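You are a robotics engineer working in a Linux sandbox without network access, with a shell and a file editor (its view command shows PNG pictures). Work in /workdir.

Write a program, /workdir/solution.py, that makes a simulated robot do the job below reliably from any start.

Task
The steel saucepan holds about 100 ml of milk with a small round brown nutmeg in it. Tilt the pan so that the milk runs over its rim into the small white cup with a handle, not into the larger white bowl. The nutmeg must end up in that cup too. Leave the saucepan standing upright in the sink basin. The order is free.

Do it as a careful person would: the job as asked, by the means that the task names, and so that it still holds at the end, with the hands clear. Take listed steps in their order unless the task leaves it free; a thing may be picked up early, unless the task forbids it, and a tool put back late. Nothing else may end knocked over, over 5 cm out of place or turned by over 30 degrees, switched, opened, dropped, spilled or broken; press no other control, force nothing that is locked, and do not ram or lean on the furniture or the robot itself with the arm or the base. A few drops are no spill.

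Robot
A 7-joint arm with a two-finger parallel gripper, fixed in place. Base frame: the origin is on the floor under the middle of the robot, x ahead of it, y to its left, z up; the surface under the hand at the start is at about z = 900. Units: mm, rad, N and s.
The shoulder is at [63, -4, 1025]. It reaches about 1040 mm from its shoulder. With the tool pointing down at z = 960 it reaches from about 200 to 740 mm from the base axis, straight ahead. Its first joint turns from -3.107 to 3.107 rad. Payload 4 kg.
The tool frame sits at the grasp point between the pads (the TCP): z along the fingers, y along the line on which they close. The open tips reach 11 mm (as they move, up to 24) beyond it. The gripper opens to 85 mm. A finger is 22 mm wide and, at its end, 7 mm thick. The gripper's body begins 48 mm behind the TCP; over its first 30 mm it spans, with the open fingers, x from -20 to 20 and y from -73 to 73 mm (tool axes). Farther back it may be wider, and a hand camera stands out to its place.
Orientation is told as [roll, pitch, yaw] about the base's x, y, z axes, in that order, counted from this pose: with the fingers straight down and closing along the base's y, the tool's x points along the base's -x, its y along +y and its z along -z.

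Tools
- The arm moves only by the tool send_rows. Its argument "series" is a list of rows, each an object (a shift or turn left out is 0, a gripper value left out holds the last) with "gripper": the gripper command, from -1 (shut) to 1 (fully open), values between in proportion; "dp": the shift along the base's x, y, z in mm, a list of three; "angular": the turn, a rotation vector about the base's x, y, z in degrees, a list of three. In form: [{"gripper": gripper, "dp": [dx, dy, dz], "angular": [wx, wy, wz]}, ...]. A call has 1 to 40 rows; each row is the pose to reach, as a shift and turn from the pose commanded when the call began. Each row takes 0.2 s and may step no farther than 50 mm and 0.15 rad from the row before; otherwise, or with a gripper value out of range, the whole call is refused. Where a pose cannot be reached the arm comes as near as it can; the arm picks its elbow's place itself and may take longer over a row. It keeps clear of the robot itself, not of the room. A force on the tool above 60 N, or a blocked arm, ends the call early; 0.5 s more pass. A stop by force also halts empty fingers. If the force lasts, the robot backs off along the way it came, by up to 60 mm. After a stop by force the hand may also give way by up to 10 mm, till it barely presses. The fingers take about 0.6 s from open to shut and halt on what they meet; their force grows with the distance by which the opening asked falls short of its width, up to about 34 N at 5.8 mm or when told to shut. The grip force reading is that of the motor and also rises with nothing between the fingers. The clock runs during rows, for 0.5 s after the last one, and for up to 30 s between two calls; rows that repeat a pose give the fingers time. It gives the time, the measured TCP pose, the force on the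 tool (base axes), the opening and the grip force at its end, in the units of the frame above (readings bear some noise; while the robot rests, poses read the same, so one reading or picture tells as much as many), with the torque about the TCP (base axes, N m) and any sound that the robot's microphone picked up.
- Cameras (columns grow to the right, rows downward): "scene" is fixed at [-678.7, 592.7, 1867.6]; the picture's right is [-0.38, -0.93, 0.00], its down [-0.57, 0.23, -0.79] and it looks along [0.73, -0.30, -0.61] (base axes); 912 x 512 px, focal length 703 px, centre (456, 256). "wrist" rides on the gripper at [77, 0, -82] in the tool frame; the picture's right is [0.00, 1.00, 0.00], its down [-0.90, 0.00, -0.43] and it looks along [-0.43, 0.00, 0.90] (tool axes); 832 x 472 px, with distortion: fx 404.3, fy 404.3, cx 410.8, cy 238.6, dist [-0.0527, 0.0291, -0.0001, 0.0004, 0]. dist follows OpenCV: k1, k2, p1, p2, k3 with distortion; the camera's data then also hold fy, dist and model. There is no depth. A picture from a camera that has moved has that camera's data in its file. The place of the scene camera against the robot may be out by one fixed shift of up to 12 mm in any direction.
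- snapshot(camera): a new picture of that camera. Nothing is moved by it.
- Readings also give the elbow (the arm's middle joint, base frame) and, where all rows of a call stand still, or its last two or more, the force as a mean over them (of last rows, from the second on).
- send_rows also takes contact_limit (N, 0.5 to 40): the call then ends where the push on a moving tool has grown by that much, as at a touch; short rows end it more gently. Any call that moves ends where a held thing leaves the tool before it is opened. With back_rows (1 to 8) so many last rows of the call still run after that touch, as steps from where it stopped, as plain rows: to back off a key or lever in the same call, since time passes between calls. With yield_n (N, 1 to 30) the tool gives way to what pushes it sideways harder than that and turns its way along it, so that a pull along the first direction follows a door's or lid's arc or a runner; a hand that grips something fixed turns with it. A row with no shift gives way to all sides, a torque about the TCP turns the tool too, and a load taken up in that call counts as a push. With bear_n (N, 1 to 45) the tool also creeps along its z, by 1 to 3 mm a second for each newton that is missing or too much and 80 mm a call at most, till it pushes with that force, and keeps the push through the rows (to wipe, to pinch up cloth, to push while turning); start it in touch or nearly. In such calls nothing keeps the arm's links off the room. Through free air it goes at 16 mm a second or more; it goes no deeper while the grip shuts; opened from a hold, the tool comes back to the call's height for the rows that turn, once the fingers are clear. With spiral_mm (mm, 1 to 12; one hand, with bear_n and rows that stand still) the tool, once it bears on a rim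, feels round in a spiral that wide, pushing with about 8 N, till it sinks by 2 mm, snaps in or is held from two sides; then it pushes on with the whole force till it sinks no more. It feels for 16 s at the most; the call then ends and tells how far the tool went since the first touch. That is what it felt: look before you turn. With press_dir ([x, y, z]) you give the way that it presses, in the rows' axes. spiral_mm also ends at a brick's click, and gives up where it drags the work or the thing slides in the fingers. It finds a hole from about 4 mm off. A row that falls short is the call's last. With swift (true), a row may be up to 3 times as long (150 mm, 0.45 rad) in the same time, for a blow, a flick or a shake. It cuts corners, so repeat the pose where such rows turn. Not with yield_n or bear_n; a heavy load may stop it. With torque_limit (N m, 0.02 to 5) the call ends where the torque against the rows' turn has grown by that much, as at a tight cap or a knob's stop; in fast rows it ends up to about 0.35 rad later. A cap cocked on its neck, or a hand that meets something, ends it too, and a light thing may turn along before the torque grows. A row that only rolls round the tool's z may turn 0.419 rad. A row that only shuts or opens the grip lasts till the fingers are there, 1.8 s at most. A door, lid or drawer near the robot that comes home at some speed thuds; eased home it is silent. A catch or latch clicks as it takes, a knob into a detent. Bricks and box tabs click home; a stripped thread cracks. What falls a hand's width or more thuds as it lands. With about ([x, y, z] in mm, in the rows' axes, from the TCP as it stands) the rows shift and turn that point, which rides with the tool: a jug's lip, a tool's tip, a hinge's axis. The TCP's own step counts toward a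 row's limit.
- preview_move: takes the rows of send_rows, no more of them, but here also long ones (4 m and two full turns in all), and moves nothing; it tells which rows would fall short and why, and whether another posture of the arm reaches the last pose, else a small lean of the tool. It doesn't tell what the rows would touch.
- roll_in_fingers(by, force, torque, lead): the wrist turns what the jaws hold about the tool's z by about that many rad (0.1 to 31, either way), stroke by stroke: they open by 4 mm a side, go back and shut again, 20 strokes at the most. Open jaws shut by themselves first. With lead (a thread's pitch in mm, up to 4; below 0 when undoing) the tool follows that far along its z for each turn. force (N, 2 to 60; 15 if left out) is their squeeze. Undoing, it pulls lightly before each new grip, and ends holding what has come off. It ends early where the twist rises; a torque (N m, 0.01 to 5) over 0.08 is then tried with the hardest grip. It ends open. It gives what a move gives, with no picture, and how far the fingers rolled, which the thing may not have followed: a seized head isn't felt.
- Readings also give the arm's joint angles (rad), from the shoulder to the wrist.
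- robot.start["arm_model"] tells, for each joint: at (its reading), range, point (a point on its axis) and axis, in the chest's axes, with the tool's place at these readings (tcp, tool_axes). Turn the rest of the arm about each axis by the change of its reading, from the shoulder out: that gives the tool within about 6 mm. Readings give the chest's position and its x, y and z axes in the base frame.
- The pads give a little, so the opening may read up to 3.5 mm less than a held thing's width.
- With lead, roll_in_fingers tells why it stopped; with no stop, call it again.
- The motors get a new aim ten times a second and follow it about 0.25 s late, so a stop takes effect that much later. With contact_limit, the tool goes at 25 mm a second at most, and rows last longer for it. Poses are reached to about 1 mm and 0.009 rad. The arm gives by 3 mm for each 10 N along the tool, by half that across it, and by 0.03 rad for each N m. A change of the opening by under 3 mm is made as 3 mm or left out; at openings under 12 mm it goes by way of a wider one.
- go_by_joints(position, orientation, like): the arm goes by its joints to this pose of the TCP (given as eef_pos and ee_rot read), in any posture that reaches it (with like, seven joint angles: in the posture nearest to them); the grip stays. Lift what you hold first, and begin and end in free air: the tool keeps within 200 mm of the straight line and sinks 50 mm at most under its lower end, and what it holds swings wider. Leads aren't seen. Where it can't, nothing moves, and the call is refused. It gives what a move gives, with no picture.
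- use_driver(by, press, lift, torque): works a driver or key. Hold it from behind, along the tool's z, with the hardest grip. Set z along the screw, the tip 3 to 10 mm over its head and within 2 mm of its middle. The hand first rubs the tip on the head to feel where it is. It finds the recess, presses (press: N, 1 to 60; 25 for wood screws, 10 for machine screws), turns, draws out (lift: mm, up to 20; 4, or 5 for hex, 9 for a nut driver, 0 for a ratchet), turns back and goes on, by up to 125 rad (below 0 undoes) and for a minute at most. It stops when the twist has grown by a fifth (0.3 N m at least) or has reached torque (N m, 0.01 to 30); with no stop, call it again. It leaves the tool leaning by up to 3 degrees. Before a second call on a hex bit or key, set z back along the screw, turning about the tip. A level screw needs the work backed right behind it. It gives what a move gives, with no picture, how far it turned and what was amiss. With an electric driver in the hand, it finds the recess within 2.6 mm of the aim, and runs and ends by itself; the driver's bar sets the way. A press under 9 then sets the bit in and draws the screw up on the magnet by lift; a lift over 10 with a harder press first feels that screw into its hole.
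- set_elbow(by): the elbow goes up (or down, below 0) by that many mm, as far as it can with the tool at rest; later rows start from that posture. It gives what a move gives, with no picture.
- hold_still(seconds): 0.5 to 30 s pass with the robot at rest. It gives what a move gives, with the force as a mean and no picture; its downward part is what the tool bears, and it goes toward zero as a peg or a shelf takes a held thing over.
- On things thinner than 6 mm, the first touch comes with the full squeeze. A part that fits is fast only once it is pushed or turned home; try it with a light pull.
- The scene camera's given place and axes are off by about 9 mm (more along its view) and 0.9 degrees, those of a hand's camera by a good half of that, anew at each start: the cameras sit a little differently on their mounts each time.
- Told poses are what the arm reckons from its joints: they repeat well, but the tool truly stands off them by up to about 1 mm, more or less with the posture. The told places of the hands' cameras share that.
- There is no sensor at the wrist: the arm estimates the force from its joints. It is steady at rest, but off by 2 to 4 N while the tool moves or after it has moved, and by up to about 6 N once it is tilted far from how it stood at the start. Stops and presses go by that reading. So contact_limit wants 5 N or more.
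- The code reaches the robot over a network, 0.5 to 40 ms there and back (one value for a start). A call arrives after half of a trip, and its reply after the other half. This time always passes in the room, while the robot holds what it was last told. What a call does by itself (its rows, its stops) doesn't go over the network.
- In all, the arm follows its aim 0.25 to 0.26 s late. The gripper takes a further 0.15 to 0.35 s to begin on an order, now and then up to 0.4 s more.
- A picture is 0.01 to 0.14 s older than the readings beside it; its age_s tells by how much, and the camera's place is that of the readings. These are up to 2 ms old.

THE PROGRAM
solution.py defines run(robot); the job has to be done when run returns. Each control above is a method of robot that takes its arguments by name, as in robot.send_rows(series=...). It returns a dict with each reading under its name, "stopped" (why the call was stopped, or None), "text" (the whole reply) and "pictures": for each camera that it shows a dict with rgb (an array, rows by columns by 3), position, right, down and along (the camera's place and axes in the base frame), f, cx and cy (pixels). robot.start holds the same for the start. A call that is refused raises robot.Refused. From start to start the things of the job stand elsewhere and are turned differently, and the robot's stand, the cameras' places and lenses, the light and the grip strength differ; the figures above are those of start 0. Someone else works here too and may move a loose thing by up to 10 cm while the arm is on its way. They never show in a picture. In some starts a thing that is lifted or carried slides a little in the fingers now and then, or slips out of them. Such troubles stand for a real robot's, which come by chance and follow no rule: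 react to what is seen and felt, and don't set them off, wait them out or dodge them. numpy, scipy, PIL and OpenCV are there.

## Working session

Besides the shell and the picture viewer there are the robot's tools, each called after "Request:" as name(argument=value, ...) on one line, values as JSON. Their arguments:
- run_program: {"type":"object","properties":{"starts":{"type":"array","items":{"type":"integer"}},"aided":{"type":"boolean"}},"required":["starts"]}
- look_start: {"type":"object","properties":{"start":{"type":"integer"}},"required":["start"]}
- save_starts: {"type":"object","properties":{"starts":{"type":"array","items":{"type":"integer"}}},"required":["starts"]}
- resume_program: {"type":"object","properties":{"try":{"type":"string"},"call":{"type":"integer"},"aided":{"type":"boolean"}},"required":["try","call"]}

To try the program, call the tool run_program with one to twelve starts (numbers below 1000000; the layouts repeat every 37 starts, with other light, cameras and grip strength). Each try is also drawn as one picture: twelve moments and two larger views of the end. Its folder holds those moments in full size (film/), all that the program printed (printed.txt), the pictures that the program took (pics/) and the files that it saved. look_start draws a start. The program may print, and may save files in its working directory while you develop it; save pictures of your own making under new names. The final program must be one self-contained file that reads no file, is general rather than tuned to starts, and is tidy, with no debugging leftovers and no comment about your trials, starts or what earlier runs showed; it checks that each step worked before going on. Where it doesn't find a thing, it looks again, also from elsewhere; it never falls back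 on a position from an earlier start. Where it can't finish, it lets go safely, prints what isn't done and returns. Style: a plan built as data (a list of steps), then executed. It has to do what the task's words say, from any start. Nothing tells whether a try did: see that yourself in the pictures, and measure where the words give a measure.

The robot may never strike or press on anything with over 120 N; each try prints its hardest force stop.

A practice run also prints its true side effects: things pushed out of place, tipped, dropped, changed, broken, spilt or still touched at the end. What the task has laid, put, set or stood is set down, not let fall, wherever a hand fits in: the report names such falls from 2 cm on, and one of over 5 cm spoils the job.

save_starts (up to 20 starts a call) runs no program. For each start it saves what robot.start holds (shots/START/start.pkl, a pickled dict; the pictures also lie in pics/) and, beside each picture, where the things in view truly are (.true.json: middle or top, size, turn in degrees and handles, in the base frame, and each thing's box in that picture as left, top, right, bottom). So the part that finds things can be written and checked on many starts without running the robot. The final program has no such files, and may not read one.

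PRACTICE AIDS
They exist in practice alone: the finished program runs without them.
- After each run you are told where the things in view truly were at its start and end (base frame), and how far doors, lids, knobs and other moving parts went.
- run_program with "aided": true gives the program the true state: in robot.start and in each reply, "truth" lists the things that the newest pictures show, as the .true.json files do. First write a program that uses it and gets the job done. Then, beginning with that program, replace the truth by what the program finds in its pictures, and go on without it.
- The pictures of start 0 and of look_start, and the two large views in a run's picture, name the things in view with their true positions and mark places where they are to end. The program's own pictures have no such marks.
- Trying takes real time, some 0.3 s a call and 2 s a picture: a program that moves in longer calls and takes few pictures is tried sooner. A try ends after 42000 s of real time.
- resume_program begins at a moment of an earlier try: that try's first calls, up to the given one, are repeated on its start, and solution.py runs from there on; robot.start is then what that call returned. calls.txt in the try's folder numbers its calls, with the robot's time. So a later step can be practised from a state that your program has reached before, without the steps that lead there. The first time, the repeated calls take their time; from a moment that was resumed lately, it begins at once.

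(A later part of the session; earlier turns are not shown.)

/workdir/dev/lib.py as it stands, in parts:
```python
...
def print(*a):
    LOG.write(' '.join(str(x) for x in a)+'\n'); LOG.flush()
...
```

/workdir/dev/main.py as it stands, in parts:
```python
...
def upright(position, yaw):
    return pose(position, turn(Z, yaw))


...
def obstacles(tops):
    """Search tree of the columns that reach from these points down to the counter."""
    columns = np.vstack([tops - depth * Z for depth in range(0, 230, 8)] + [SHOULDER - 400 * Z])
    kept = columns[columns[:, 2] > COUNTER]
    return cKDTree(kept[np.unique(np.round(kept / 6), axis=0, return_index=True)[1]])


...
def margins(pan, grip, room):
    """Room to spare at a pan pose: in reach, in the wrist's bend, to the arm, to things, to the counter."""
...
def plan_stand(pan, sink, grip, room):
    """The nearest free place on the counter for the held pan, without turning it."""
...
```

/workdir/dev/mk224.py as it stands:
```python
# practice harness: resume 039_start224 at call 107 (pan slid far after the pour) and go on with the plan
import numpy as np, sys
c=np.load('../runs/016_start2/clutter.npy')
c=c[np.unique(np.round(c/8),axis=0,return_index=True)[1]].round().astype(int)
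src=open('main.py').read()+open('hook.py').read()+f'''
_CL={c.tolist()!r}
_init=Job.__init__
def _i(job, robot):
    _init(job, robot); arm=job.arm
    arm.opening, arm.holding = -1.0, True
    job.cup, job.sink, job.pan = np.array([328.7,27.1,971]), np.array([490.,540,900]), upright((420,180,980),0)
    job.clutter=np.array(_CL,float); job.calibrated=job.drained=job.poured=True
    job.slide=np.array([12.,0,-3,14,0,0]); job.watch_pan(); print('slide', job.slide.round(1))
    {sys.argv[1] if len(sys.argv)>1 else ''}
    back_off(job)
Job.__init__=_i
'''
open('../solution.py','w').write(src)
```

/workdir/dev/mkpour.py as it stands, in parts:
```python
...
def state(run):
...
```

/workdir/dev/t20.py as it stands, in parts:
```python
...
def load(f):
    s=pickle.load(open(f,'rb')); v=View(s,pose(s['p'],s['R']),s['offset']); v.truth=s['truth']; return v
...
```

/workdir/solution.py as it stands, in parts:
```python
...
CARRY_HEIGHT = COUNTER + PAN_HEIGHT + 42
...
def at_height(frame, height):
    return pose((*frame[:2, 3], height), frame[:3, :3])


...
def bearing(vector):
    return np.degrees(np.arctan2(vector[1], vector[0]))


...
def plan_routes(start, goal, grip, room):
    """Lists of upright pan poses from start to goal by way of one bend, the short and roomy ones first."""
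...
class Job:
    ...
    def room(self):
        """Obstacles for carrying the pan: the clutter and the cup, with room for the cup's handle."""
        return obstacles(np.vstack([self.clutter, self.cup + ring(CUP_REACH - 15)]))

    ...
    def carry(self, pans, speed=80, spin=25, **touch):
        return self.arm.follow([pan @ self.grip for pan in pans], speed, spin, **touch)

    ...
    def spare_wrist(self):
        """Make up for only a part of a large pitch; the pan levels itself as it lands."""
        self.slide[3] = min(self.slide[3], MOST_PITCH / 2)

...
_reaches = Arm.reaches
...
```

Request:
resume_program(try="039_start224", call=107)

```text
start 224: the program ran to its end; ended at 493 s after 226 calls; force stops 0; side effects: none; picture: runs/044_start224/film.png
truly, at the start (base frame, mm): saucepan middle [350.0, 180.0, 940.0], turned 180.0 degrees; cup middle [316.0, 36.0, 935.0], turned 145.0 degrees; sink bowl inside top [490.0, 540.0, 732.0], turned -90.0 degrees; nutmeg middle [422.0, 180.0, 913.0], turned -90.0 degrees; pink cloth middle [252.0, 579.0, 908.0], its own corners [[222.0, 760.0, 903.0], [225.0, 402.0, 903.0], [225.0, 401.0, 909.0], [224.0, 754.0, 909.0]], 60% lying open; soap dispenser pump middle [590.0, 40.0, 1058.0], slid to -0.0 (shut 0.0, open 13.0)
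truly, at the end (base frame, mm): saucepan middle [421.0, 179.0, 940.0], turned 179.0 degrees; cup middle [316.0, 36.0, 935.0], turned 146.0 degrees; sink bowl inside top [490.0, 540.0, 732.0], turned -90.0 degrees; soap dispenser pump middle [590.0, 40.0, 1058.0], slid to -0.0 (shut 0.0, open 13.0); soap dispenser middle [590.0, 30.0, 968.0], turned -90.0 degrees; lid middle [650.0, 140.0, 984.0], turned -90.0 degrees; honey jar middle [650.0, 140.0, 944.0], turned -90.0 degrees; sponge middle [650.0, 250.0, 916.0]
truly, parts that move: soap dispenser pump slides from 0 (shut) to 13 (open) mm: -0 at the start, -0 to -0 on the way, -0 at the end; tap lever turns from 0 (shut) to 40 (open) degrees: 0 at the start, 0 to 0 on the way, 0 at the end; tap spout turns from 0 (shut) to 60 (open) degrees: 0 at the start, 0 to 0 on the way, 0 at the end
slide [17.7 -0.1  1.  -1.1  0.1  1. ]
Could not grip the pan: the pan does not sit right in the hand.
Could not grip the pan: the pan does not sit right in the hand.
Could not grip the pan: the pan does not sit right in the hand.
Could not grip the pan: the pan does not sit right in the hand.
Could not grip the pan: the pan does not sit right in the hand.
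Could not grip the pan: the pan does not sit right in the hand.
Could not grip the pan: the pan does not sit right in the hand.
Could not grip the pan: the pan does not sit right in the hand.
Not done: grip the pan, lift the pan, stand the pan in the sink, see the pan upright and empty, see the milk in the cup, make sure of the nutmeg
```

```bash
cd /workdir/dev && head -22 ../runs/044_start224/log.txt | cut -c1-230; grep -E 'LOC grip_pan' ../runs/044_start224/log.txt | head -4; sed -i 's/job.calibrated=job.drained/job.drained/' mk224.py && python3 mk224.py
```

```text
 look 0 None
SLIDE  [17.7, -0.1, 1.0, -1.1, 0.1, 1.0] 0.62
REACH  via [355.0, 270.0, 984.0] to [319.0, 180.0, 1002.0] every row is in reach
  st 190.4 rows20 [318.4, 180.2, 1001.7] [0.003, 0.333, 3.125] F [0.1, 1.6, -3.0] w 21.6 q [-1.888, 0.079, -2.688, 2.142, 0.365, 0.874, -1.023] el [33.9, -23.0, 1443.9] 
  st 191.8 rows4 [318.2, 180.6, 980.2] [-0.003, 0.326, 3.122] F [0.9, 0.0, -2.5] w 21.6 q [-1.885, 0.045, -2.66, 2.19, 0.356, 0.789, -1.019] el [38.1, -9.8, 1445.0] 
  st 194.6 rows20 [319.2, 181.2, 965.6] [-0.001, 0.34, 3.121] F [1.4, -2.6, -0.8] w 21.6 q [-1.871, 0.019, -2.644, 2.229, 0.38, 0.721, -1.056] el [41.9, 1.1, 1446.0] stopped in row 12: the force on the tool changed by as much as w
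  st 196.2 rows2 [318.5, 180.8, 965.5] [-0.005, 0.332, 3.128] F [1.5, -0.2, 1.6] w 55.2 q [-1.873, 0.021, -2.637, 2.227, 0.361, 0.721, -1.025] el [41.8, 0.0, 1445.9] 
  st 198.1 rows7 [302.6, 180.7, 1012.5] [0.0, 0.33, 3.129] F [0.3, -0.6, 1.6] w 55.2 q [-1.801, 0.124, -2.672, 2.135, 0.386, 0.935, -1.08] el [32.0, -43.8, 1442.9] 
  st 199.4 rows2 [302.6, 180.6, 1012.5] [0.0, 0.33, 3.129] F [0.4, -0.3, 1.1] w 85.2 q [-1.801, 0.124, -2.672, 2.135, 0.386, 0.937, -1.08] el [32.0, -43.8, 1442.9] 
  st 201.6 rows8 [302.1, 180.6, 1130.4] [0.0, 0.33, 3.129] F [1.5, -0.1, 1.2] w 85.2 q [-1.707, 0.211, -2.669, 1.805, 0.377, 1.347, -1.025] el [31.1, -81.9, 1437.0] 
  st 202.5 rows2 [302.2, 180.4, 1130.0] [0.0, 0.33, 3.129] F [1.6, 0.0, 1.1] w 85.2 q [-1.707, 0.211, -2.669, 1.805, 0.377, 1.347, -1.025] el [31.1, -81.9, 1437.0] 
  st 203.4 rows2 [302.2, 180.4, 1130.0] [0.0, 0.33, 3.129] F [1.5, -0.1, 1.4] w 85.2 q [-1.707, 0.211, -2.669, 1.805, 0.377, 1.347, -1.025] el [31.1, -81.9, 1437.0] 
  st 210.4 ('position', [365.80284304334094, 70.00000000000001, 1222.8386522290727]) [365.5, 70.2, 1223.4] [0.003, 0.441, -3.141] F [1.8, 0.6, 0.2] w 85.2 q [0.003, -0.291, -0.223, 1.609, 0.038, 1.388, -0.23] el [-62.2, -5.9, 1428
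STEP get_ready 210.4 cpu 0.01 offset [0.0, 0.0, 0.0] cuperr None
  st 211.5 rows3 [391.2, 94.8, 1221.8] [-0.002, 0.45, 3.138] F [-1.3, -1.3, 1.6] w 85.2 q [0.007, -0.22, -0.3, 1.569, 0.072, 1.354, -0.318] el [-34.0, -6.0, 1434.9] 
 look 1 None
  st 213.0 rows4 [340.1, 45.2, 1223.0] [-0.007, 0.447, -3.138] F [1.0, 1.3, 0.8] w 85.2 q [0.009, -0.368, -0.127, 1.662, 0.005, 1.403, -0.133] el [-91.9, -7.0, 1417.1] 
 look 2 None
LOC find_pan pan [422.4, 180.7, 974.6] [0.79, 0.78] ok
  st 216.0 rows9 [357.8, 180.5, 1115.0] [0.009, 0.527, 3.142] F [-0.6, -0.4, 3.2] w 85.2 q [0.115, -0.222, -0.599, 1.92, 0.264, 1.023, -0.824] el [-33.8, -16.8, 1435.0] 
 look 3 None
LOC find_pan pan [421.3, 179.6, 979.0] [0.76] ok
LOC grip_pan pan [421.4, 179.2, 980.0] [0.77] ok
LOC grip_pan near [421.8, 179.1, 979.3] [0.75] ok
LOC grip_pan near [422.4, 178.9, 979.2] [0.75] ok
LOC grip_pan pan [430.5, 178.6, 980.0] [0.78] ok
```

Request:
resume_program(try="039_start224", call=107)

```text
start 224: the program ran to its end; ended at 281 s after 56 calls; force stops 0; side effects: none; picture: runs/045_start224/film.png
truly, at the start (base frame, mm): saucepan middle [350.0, 180.0, 940.0], turned 180.0 degrees; cup middle [316.0, 36.0, 935.0], turned 145.0 degrees; sink bowl inside top [490.0, 540.0, 732.0], turned -90.0 degrees; nutmeg middle [422.0, 180.0, 913.0], turned -90.0 degrees; pink cloth middle [252.0, 579.0, 908.0], its own corners [[222.0, 760.0, 903.0], [225.0, 402.0, 903.0], [225.0, 401.0, 909.0], [224.0, 754.0, 909.0]], 60% lying open; soap dispenser pump middle [590.0, 40.0, 1058.0], slid to -0.0 (shut 0.0, open 13.0)
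truly, at the end (base frame, mm): saucepan middle [467.0, 536.0, 772.0], turned -110.0 degrees; cup middle [316.0, 36.0, 935.0], turned 146.0 degrees; sink bowl inside top [490.0, 540.0, 732.0], turned -90.0 degrees; soap dispenser pump middle [590.0, 40.0, 1058.0], slid to -0.0 (shut 0.0, open 13.0); soap dispenser middle [590.0, 30.0, 968.0], turned -90.0 degrees; lid middle [650.0, 140.0, 984.0], turned -90.0 degrees; bowl middle [550.0, -221.0, 949.0], turned -90.0 degrees; honey jar middle [650.0, 140.0, 944.0], turned -90.0 degrees
truly, parts that move: soap dispenser pump slides from 0 (shut) to 13 (open) mm: -0 at the start, -0 to -0 on the way, -0 at the end; tap lever turns from 0 (shut) to 40 (open) degrees: 0 at the start, 0 to 0 on the way, 0 at the end; tap spout turns from 0 (shut) to 60 (open) degrees: 0 at the start, 0 to 0 on the way, 0 at the end
slide [17.7 -0.1  1.  -1.1  0.1  1. ]
Done: the milk and the nutmeg are poured, and the pan stands in the sink.
```

```bash
cd /workdir/dev && python3 mk224.py "_probe(job)" && cat >> ../solution.py <<'EOF'
def _probe(job):
    job.spare_wrist(); room = job.room(); bad = None
    for k, route in enumerate(islice(plan_routes(job.held_pan, at_height(job.pan, CARRY_HEIGHT), job.grip, room), 30)):
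        ok = _reaches(job.arm, [p @ job.grip for p in route[1:]])
        print(k, route[9][:2, 3].round(), round(bearing(route[9][:3, 0])), ok, end=' | ')
        if not ok and bad is None: bad = route
    if bad is not None:
        try: job.carry(bad[1:]); print('\nbad route went through')
        except Trouble as t: print('\nbad route:', t, job.arm.state['elbow'])
EOF
```

```text
(no output)
```

Request:
resume_program(try="039_start224", call=107)

```text
start 224: the program ran to its end; ended at 287 s after 116 calls; force stops 0; side effects: none; picture: runs/046_start224/film.png
truly, at the start (base frame, mm): saucepan middle [350.0, 180.0, 940.0], turned 180.0 degrees; cup middle [316.0, 36.0, 935.0], turned 145.0 degrees; sink bowl inside top [490.0, 540.0, 732.0], turned -90.0 degrees; nutmeg middle [422.0, 180.0, 913.0], turned -90.0 degrees; pink cloth middle [252.0, 579.0, 908.0], its own corners [[222.0, 760.0, 903.0], [225.0, 402.0, 903.0], [225.0, 401.0, 909.0], [224.0, 754.0, 909.0]], 60% lying open; soap dispenser pump middle [590.0, 40.0, 1058.0], slid to -0.0 (shut 0.0, open 13.0)
truly, at the end (base frame, mm): saucepan middle [467.0, 536.0, 772.0], turned -110.0 degrees; cup middle [316.0, 36.0, 935.0], turned 146.0 degrees; sink bowl inside top [490.0, 540.0, 732.0], turned -90.0 degrees; soap dispenser pump middle [590.0, 40.0, 1058.0], slid to -0.0 (shut 0.0, open 13.0); soap dispenser middle [590.0, 30.0, 968.0], turned -90.0 degrees; bowl middle [550.0, -221.0, 949.0], turned -90.0 degrees; lid middle [650.0, 140.0, 984.0], turned -90.0 degrees; honey jar middle [650.0, 140.0, 944.0], turned -90.0 degrees
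truly, parts that move: soap dispenser pump slides from 0 (shut) to 13 (open) mm: -0 at the start, -0 to -0 on the way, -0 at the end; tap lever turns from 0 (shut) to 40 (open) degrees: 0 at the start, 0 to 0 on the way, 0 at the end; tap spout turns from 0 (shut) to 60 (open) degrees: 0 at the start, 0 to 0 on the way, 0 at the end
 row 11, 12, 13, 14, 15, 16, 17, 18 (row 11: the arm would meet the robot's body; short by 4.0 mm and 0.017 rad; another po
preview  would fall short: row 1, 2, 3, 4, 5, 6, 7, 8, 9, 10, 11, 12, 13, 14, 15, 16, 17, 18 (row 1: the arm would meet the robot's body; short by 3.
preview  would fall short: row 11, 12, 13, 14, 15, 16, 17, 18 (row 11: the arm would meet the robot's body; short by 3.0 mm and 0.017 rad; another po
preview  would fall short: row 1, 2, 3, 4, 5, 6, 7, 8, 9, 10, 11, 12, 13, 14, 15, 16, 17, 18 (row 1: the arm would meet the robot's body; short by 6.
preview  would fall short: row 1, 2, 3, 4, 5, 6, 7, 8, 9, 10, 11, 12, 13, 14, 15, 16, 17, 18 (row 1: the arm would meet the robot's body; short by 3.
preview  would fall short: row 1, 2, 3, 4, 5, 6, 7, 8, 9, 10, 11, 12, 13, 14, 15, 16, 17, 18 (row 1: the arm would meet the robot's body; short by 9.
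preview  would fall short: row 1, 2, 3, 4, 5, 6, 7, 8, 9, 10, 11, 12, 13, 14, 15, 16, 17, 18 (row 1: the arm would meet the robot's body; short by 5.
preview  would fall short: row 1, 2, 3, 4, 5, 6, 7, 8, 9, 10, 11, 12, 13, 14, 15, 16, 17, 18 (row 1: the arm would meet the robot's body; short by 6.
preview  would fall short: row 10, 11, 12, 13, 14, 15, 16, 17, 18 (row 10: the arm would meet the robot's body; short by 8.0 mm and 0.035 rad; anothe
preview  would fall short: row 1, 2, 3, 4, 5, 6, 7, 8, 9, 10, 11, 12, 13, 14, 15, 16, 17, 18 (row 1: the arm would meet the robot's body; short by 4.
preview  would fall short: row 1, 2, 3, 4, 5, 6, 7, 8, 9, 10, 11, 12, 13, 14, 15, 16, 17, 18 (row 1: the arm would meet the robot's body; short by 6.
preview  would fall short: row 2, 3, 4, 5, 6, 7, 8, 9, 10, 11, 12, 13, 14, 15, 16, 17, 18 (row 2: the arm would meet the robot's body; short by 11.0 
preview  would fall short: row 1, 2, 3, 4, 5, 6, 7, 8, 9, 10, 11, 12, 13, 14, 15, 16, 17, 18 (row 1: the arm would meet the robot's body; short by 9.
preview  would fall short: row 11 (row 11: the arm would meet the robot's body; short by 4.0 mm and 0.017 rad; another posture of the arm reaches the
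preview  would fall short: row 2, 3, 4, 5, 6, 7, 8, 9, 10, 11, 12, 13, 14, 15, 16, 17, 18 (row 2: the arm would meet the robot's body; short by 4.0 m
preview  would fall short: row 10, 11, 12, 13, 14, 15, 16, 17, 18 (row 10: the arm would meet the robot's body; short by 11.0 mm and 0.052 rad; anoth
Could not let go: there is no way to carry the pan.
Done: the milk and the nutmeg are poured, and the pan stands in the sink.
```

```bash
cd /workdir/dev && head -3 ../runs/046_start224/printed.txt | cut -c1-1300; grep -v '^REACH.*fall short' ../runs/046_start224/log.txt | head -16 | cut -c1-200
```

```text
slide [17.5  0.3  0.3 -1.1  0.1  0.8]
0 [435. 208.] -38 True | 1 [395. 208.] -38 False | 2 [435. 208.] -57 True | 3 [435. 208.] -19 True | 4 [395. 208.] -57 False | 5 [395. 208.] -19 False | 6 [435. 208.] 0 True | 7 [435. 208.] -76 True | 8 [395. 208.] -76 True | 9 [395. 208.] 0 False | 10 [395. 248.] -38 False | 11 [395. 248.] -19 False | 12 [395. 248.] -57 False | 13 [395. 248.] 0 False | 14 [395. 248.] -76 True | 15 [435. 248.] -38 True | 16 [475. 208.] -38 True | 17 [435. 248.] -19 False | 18 [435. 248.] -57 True | 19 [475. 208.] -57 True | 20 [475. 208.] -19 True | 21 [435. 248.] 0 True | 22 [435. 248.] -76 True | 23 [355. 248.] -38 False | 24 [475. 208.] 0 True | 25 [475. 208.] -76 True | 26 [355. 208.] -38 False | 27 [355. 248.] -57 False | 28 [355. 248.] -19 False | 29 [355. 208.] -57 False | 
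bad route: a pose was out of reach [39.9, 106.0, 1431.9]
 look 0 None
SLIDE  [17.5, 0.3, 0.3, -1.1, 0.1, 0.8] 0.61
  st 189.4 rows20 [312.5, 255.3, 987.1] [0.0, 0.328, 2.584] F [0.6, -1.9, -3.5] w 21.6 q [-1.541, -0.246, -2.416, 1.892, 0.19, 1.03, -1.543] el [39.9, 106.0, 1431.9] 
  st 192.2 rows3 [312.3, 254.8, 981.1] [0.0, 0.328, 2.584] F [0.6, -1.3, -1.0] w 21.6 q [-1.543, -0.255, -2.412, 1.906, 0.185, 1.011, -1.543] el [40.1, 110.2, 1431.0] 
  st 195.6 rows20 [312.4, 255.8, 961.9] [0.007, 0.334, 2.585] F [1.8, -1.3, -0.6] w 21.6 q [-1.539, -0.295, -2.4, 1.936, 0.164, 0.955, -1.538] el [40.0, 126.1, 1426.0] stopped in row 14: the force on 
  st 197.1 rows2 [313.2, 255.1, 962.0] [0.005, 0.33, 2.585] F [0.9, -0.9, 3.9] w 55.2 q [-1.545, -0.293, -2.4, 1.936, 0.159, 0.953, -1.527] el [40.0, 126.1, 1426.0] 
  st 200.2 rows7 [299.3, 263.8, 1009.0] [0.005, 0.328, 2.585] F [1.1, 1.0, 0.4] w 55.2 q [-1.876, -0.176, -2.883, 1.848, 0.312, 1.145, -1.702] el [66.1, 78.1, 1438.9] 
  st 201.5 rows2 [299.3, 263.8, 1008.9] [0.005, 0.328, 2.585] F [1.1, 1.1, 0.2] w 85.2 q [-1.876, -0.176, -2.883, 1.848, 0.312, 1.145, -1.702] el [66.1, 78.1, 1438.9] 
  st 204.1 rows10 [246.8, 217.3, 1130.2] [0.003, 0.328, 2.585] F [1.1, -2.0, 1.1] w 85.2 q [-1.487, 0.051, -2.648, 1.686, 0.347, 1.555, -1.733] el [44.1, -20.1, 1445.0] 
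  st 205.0 rows2 [247.0, 217.4, 1130.0] [0.005, 0.328, 2.585] F [1.3, -2.2, 1.2] w 85.2 q [-1.489, 0.049, -2.646, 1.684, 0.347, 1.555, -1.731] el [44.0, -19.0, 1445.0] 
  st 206.0 rows2 [247.0, 217.3, 1130.0] [0.005, 0.328, 2.585] F [1.3, -1.9, 1.5] w 85.2 q [-1.489, 0.049, -2.646, 1.684, 0.347, 1.555, -1.731] el [44.0, -19.0, 1445.0] 
  st 212.7 ('position', [365.80284304334094, 70.00000000000001, 1222.8386522290727]) [365.7, 70.2, 1223.0] [-0.004, 0.445, 3.136] F [0.8, 0.4, 1.7] w 85.2 q [-0.014, -0.295, -0.227, 1.614, 0.026, 1.37
STEP get_ready 212.7 cpu 0.01 offset [0.0, 0.0, 0.0] cuperr None
  st 213.9 rows3 [391.2, 94.9, 1222.3] [0.005, 0.442, -3.135] F [0.4, -0.7, 0.6] w 85.2 q [-0.009, -0.215, -0.312, 1.56, 0.07, 1.365, -0.305] el [-32.0, -5.0, 1434.9] 
 look 1 None
  st 215.3 rows4 [340.5, 45.6, 1223.5] [0.0, 0.45, -3.141] F [0.8, 1.1, 0.7] w 85.2 q [-0.01, -0.37, -0.147, 1.66, 0.007, 1.4, -0.136] el [-93.0, -4.1, 1417.0] 
```

```bash
cd /workdir/dev
grep -h '^MOVED' ../runs/*/log.txt | awk '{print $2,$4}' | sort | uniq -c
cat ../runs/0{24,34,35,39}*/printed.txt | sort | uniq -c | sort -rn | cut -c1-170
python3 - <<'EOF'
import numpy as np, main as m, time
room = m.obstacles(np.empty((0,3)))
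print(m.margins(m.upright((420,180,1022),0), m.GRIP, room))
t=time.process_time()
r=list(m.islice(m.plan_routes(m.upright((420,180,1022),0), m.upright((480,580,1022),70), m.GRIP, room),30)); print(len(r), time.process_time()-t)
room = m.obstacles(np.load('../runs/016_start2/clutter.npy'))
for p,y in (((480,580,1022),70),((450,350,1022),40),((420,180,1022),0),((560,60,1022),-20)):
    t=time.process_time()
    s=m.plan_stand(m.upright(p,y), np.array([490,540,900.]), m.GRIP, room); print(p, s[:3,3], round(time.process_time()-t,2))
EOF
awk 'length>120' main.py | wc -l; python3 -m pyflakes main.py 2>&1 | head; cp main.py main_v6.py; cp main.py ../solution.py; md5sum ../solution.py
```

```text
      1 check_cup cup
     50 check_pan saucepan
     10 find_pan saucepan
      1 grip_pan saucepan
      1 let_go cup
      2 placed saucepan
     42 Done: the milk and the nutmeg are poured, and the pan stands in the sink.
      4 Could not stand the pan in the sink: the pan has slid far in the fingers.
      3 Could not let go: a pose was out of reach.
      2 Could not grip the pan: the pan is not where it was seen.
      1 Not done: stand the pan in the sink, see the pan upright and empty, see the milk in the cup, make sure of the nutmeg
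      1 Not done: make sure of the nutmeg
      1 Could not stand the pan in the sink: a pose was out of reach.
      1 Could not map the things near the cup: a pose was out of reach.
      1 Could not make sure of the nutmeg: it lies beside the cup.
      1 Could not bring the lip over the cup: the pan has slid far in the fingers.
[120.94832966 212.49266643 158.01260471          inf 126.17540966]
30 0.13254005000000002
(480, 580, 1022) [480. 240. 980.] 0.05
(450, 350, 1022) [450. 250. 980.] 0.0
(420, 180, 1022) [420. 180. 980.] 0.0
(560, 60, 1022) [480.  60. 980.] 0.03
0
python3.13: No module named pyflakes
fdb9883e17f98e159ed89ff614f537b2  ../solution.py
```

```bash
cd /workdir/dev && cat t17.py t19.py; python3 t17.py '039*' && cp m.png m17.png && python3 t19.py '039*' && cp m.png m19.png; python3 -c "
from PIL import Image
print(Image.open('m17.png').size, Image.open('m19.png').size)"
```

```text
# montage of the last 3 program pictures (round-cup views), cropped round the centre; works for final builds too
import glob,sys,cv2,numpy as np
ims=[]
for d in sorted(d for a in sys.argv[1:] for d in glob.glob('../runs/'+a)):
    fs=sorted(glob.glob(d+'/pics/*wrist.png'))[-3:]
    for f in fs:
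        im=cv2.imread(f)
        im=im[40:440,176:656].copy()
        cv2.putText(im,d[8:],(5,30),0,1,(0,255,255),2)
        ims.append(cv2.resize(im,None,fx=.68,fy=.68,interpolation=cv2.INTER_AREA))
while len(ims)%6: ims.append(ims[0]*0)
cv2.imwrite('m.png',np.vstack([np.hstack(ims[i:i+6]) for i in range(0,len(ims),6)]))
# montage of the picture of the pan in the sink (5th last picture)
import glob,sys,cv2,numpy as np
ims=[]
for d in sorted(d for a in sys.argv[1:] for d in glob.glob('../runs/'+a)):
    im=cv2.imread(sorted(glob.glob(d+'/pics/*wrist.png'))[-5])[40:440,176:656].copy()
    cv2.putText(im,d[8:],(5,30),0,1,(0,255,255),2)
    ims.append(cv2.resize(im,None,fx=.6,fy=.6,interpolation=cv2.INTER_AREA))
while len(ims)%6: ims.append(ims[0]*0)
cv2.imwrite('m.png',np.vstack([np.hstack(ims[i:i+6]) for i in range(0,len(ims),6)]))
(1956, 1632) (1728, 480)
```

View /workdir/dev/m17.png

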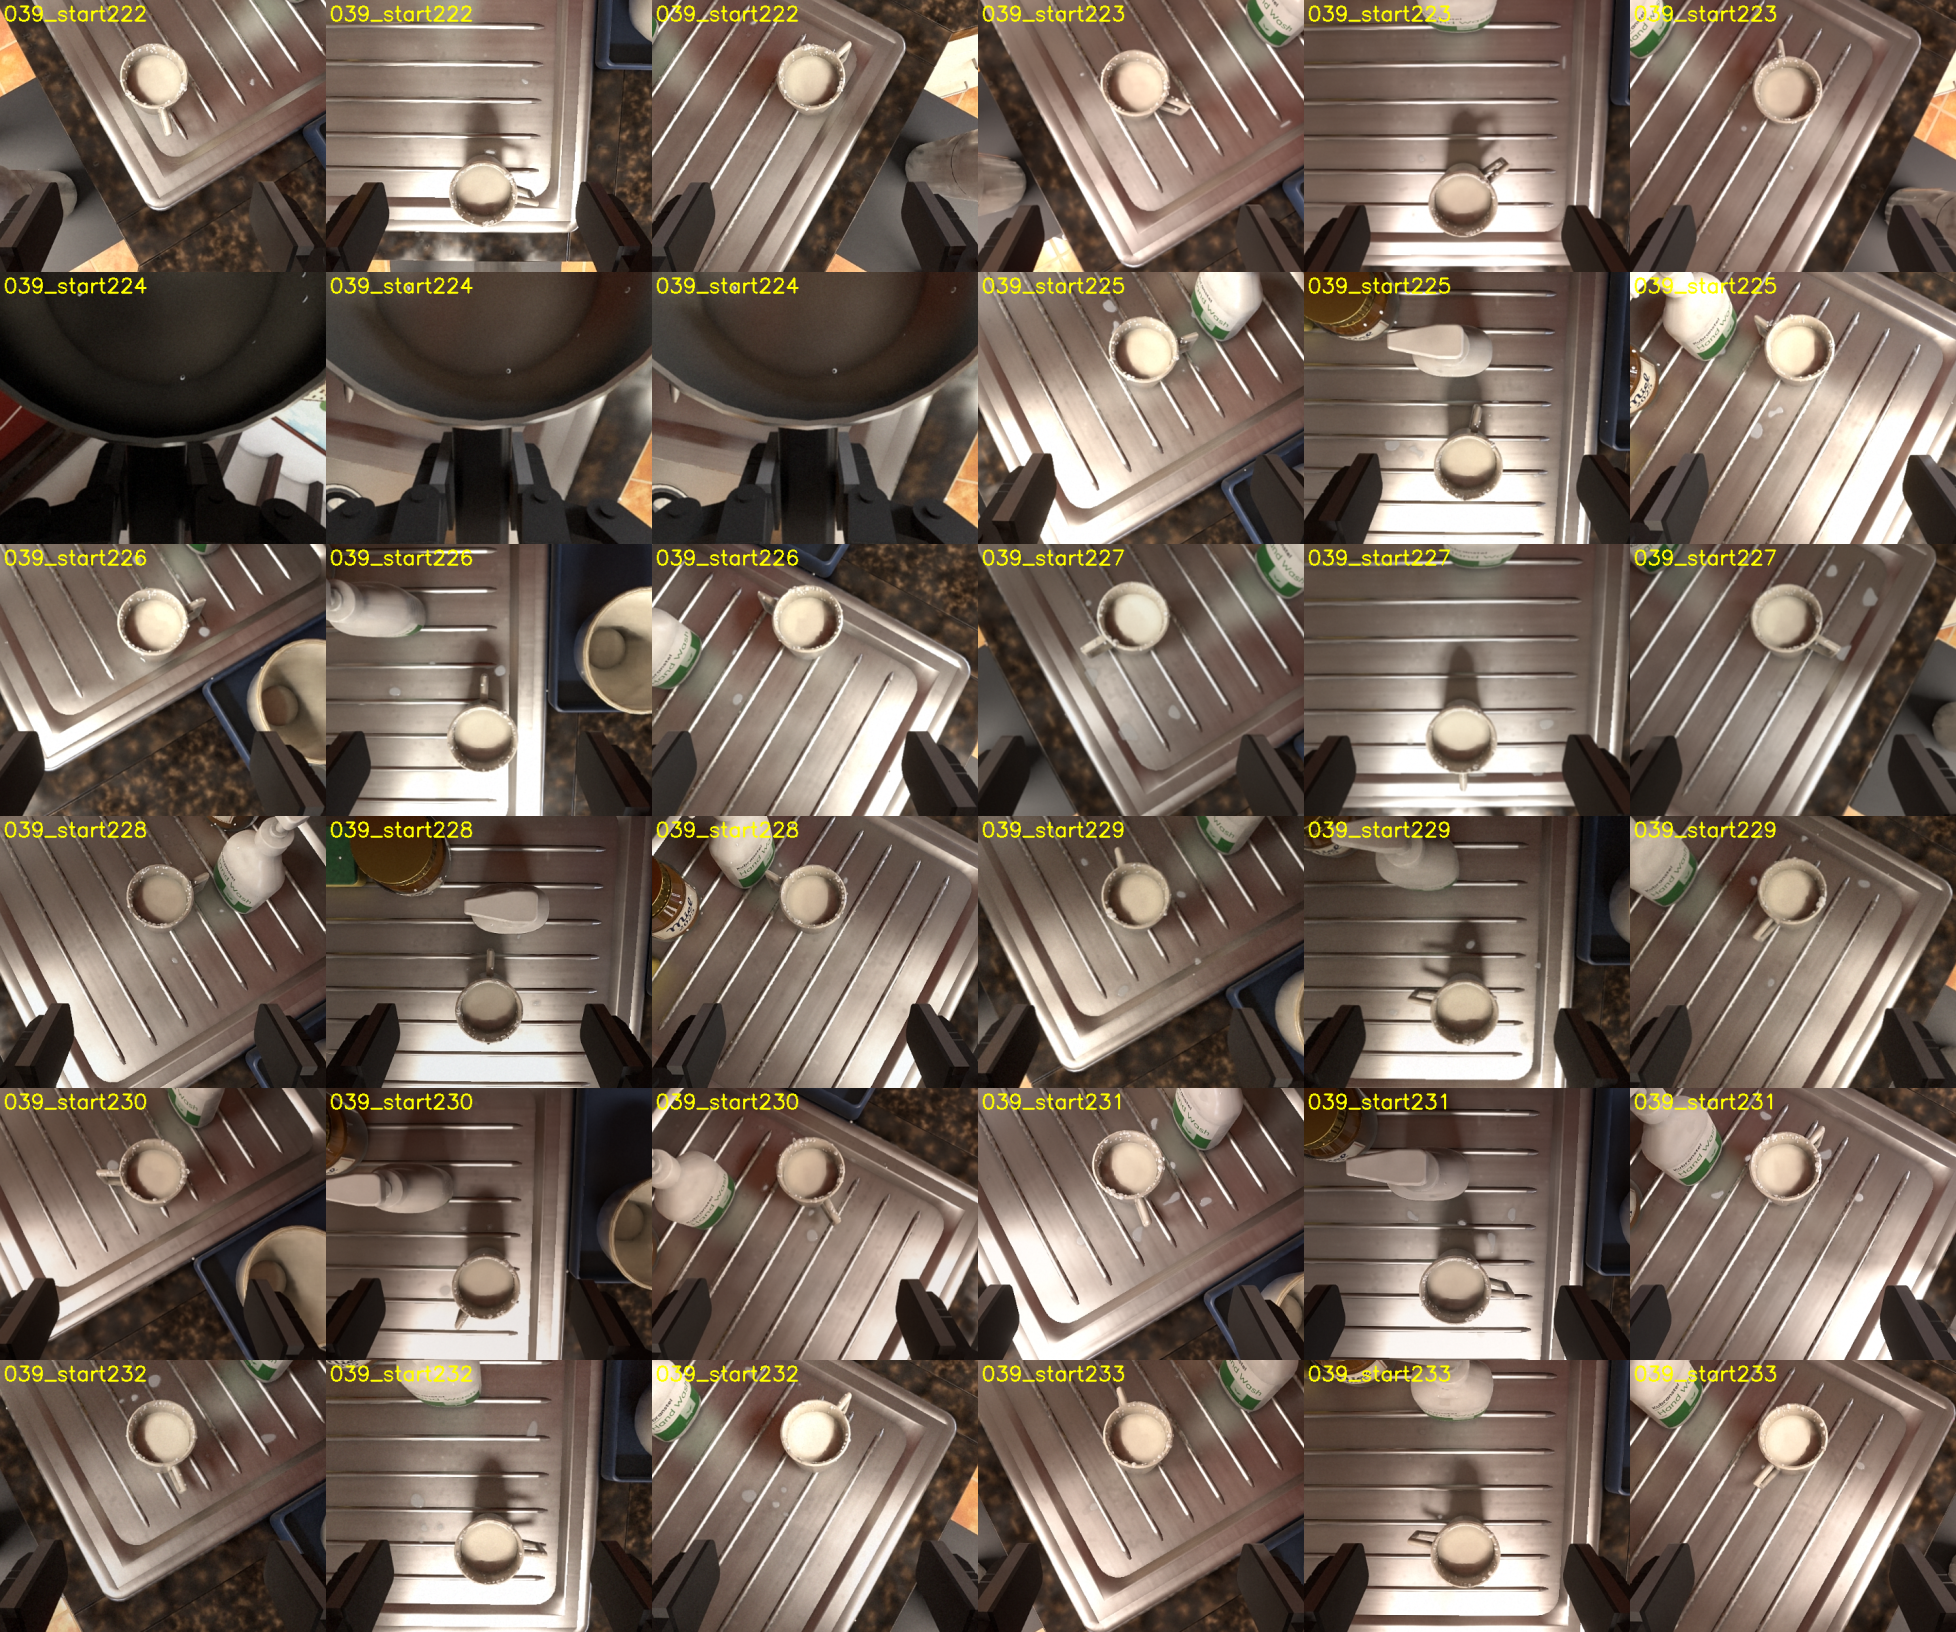

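```bash
cd /workdir/dev && grep -H '^MOVED.* cup ' ../runs/*/log.txt | cut -c1-220
```

```text
../runs/010_start29/log.txt:MOVED check_cup 120.9 cup [442.0, -47.0, 935.0] 153.0 [675.0, -142.0, 950.0] -117.0
../runs/010_start29/log.txt:MOVED let_go 131.0 cup [675.0, -142.0, 950.0] -117.0 [670.0, -161.0, 936.0] -110.0
```

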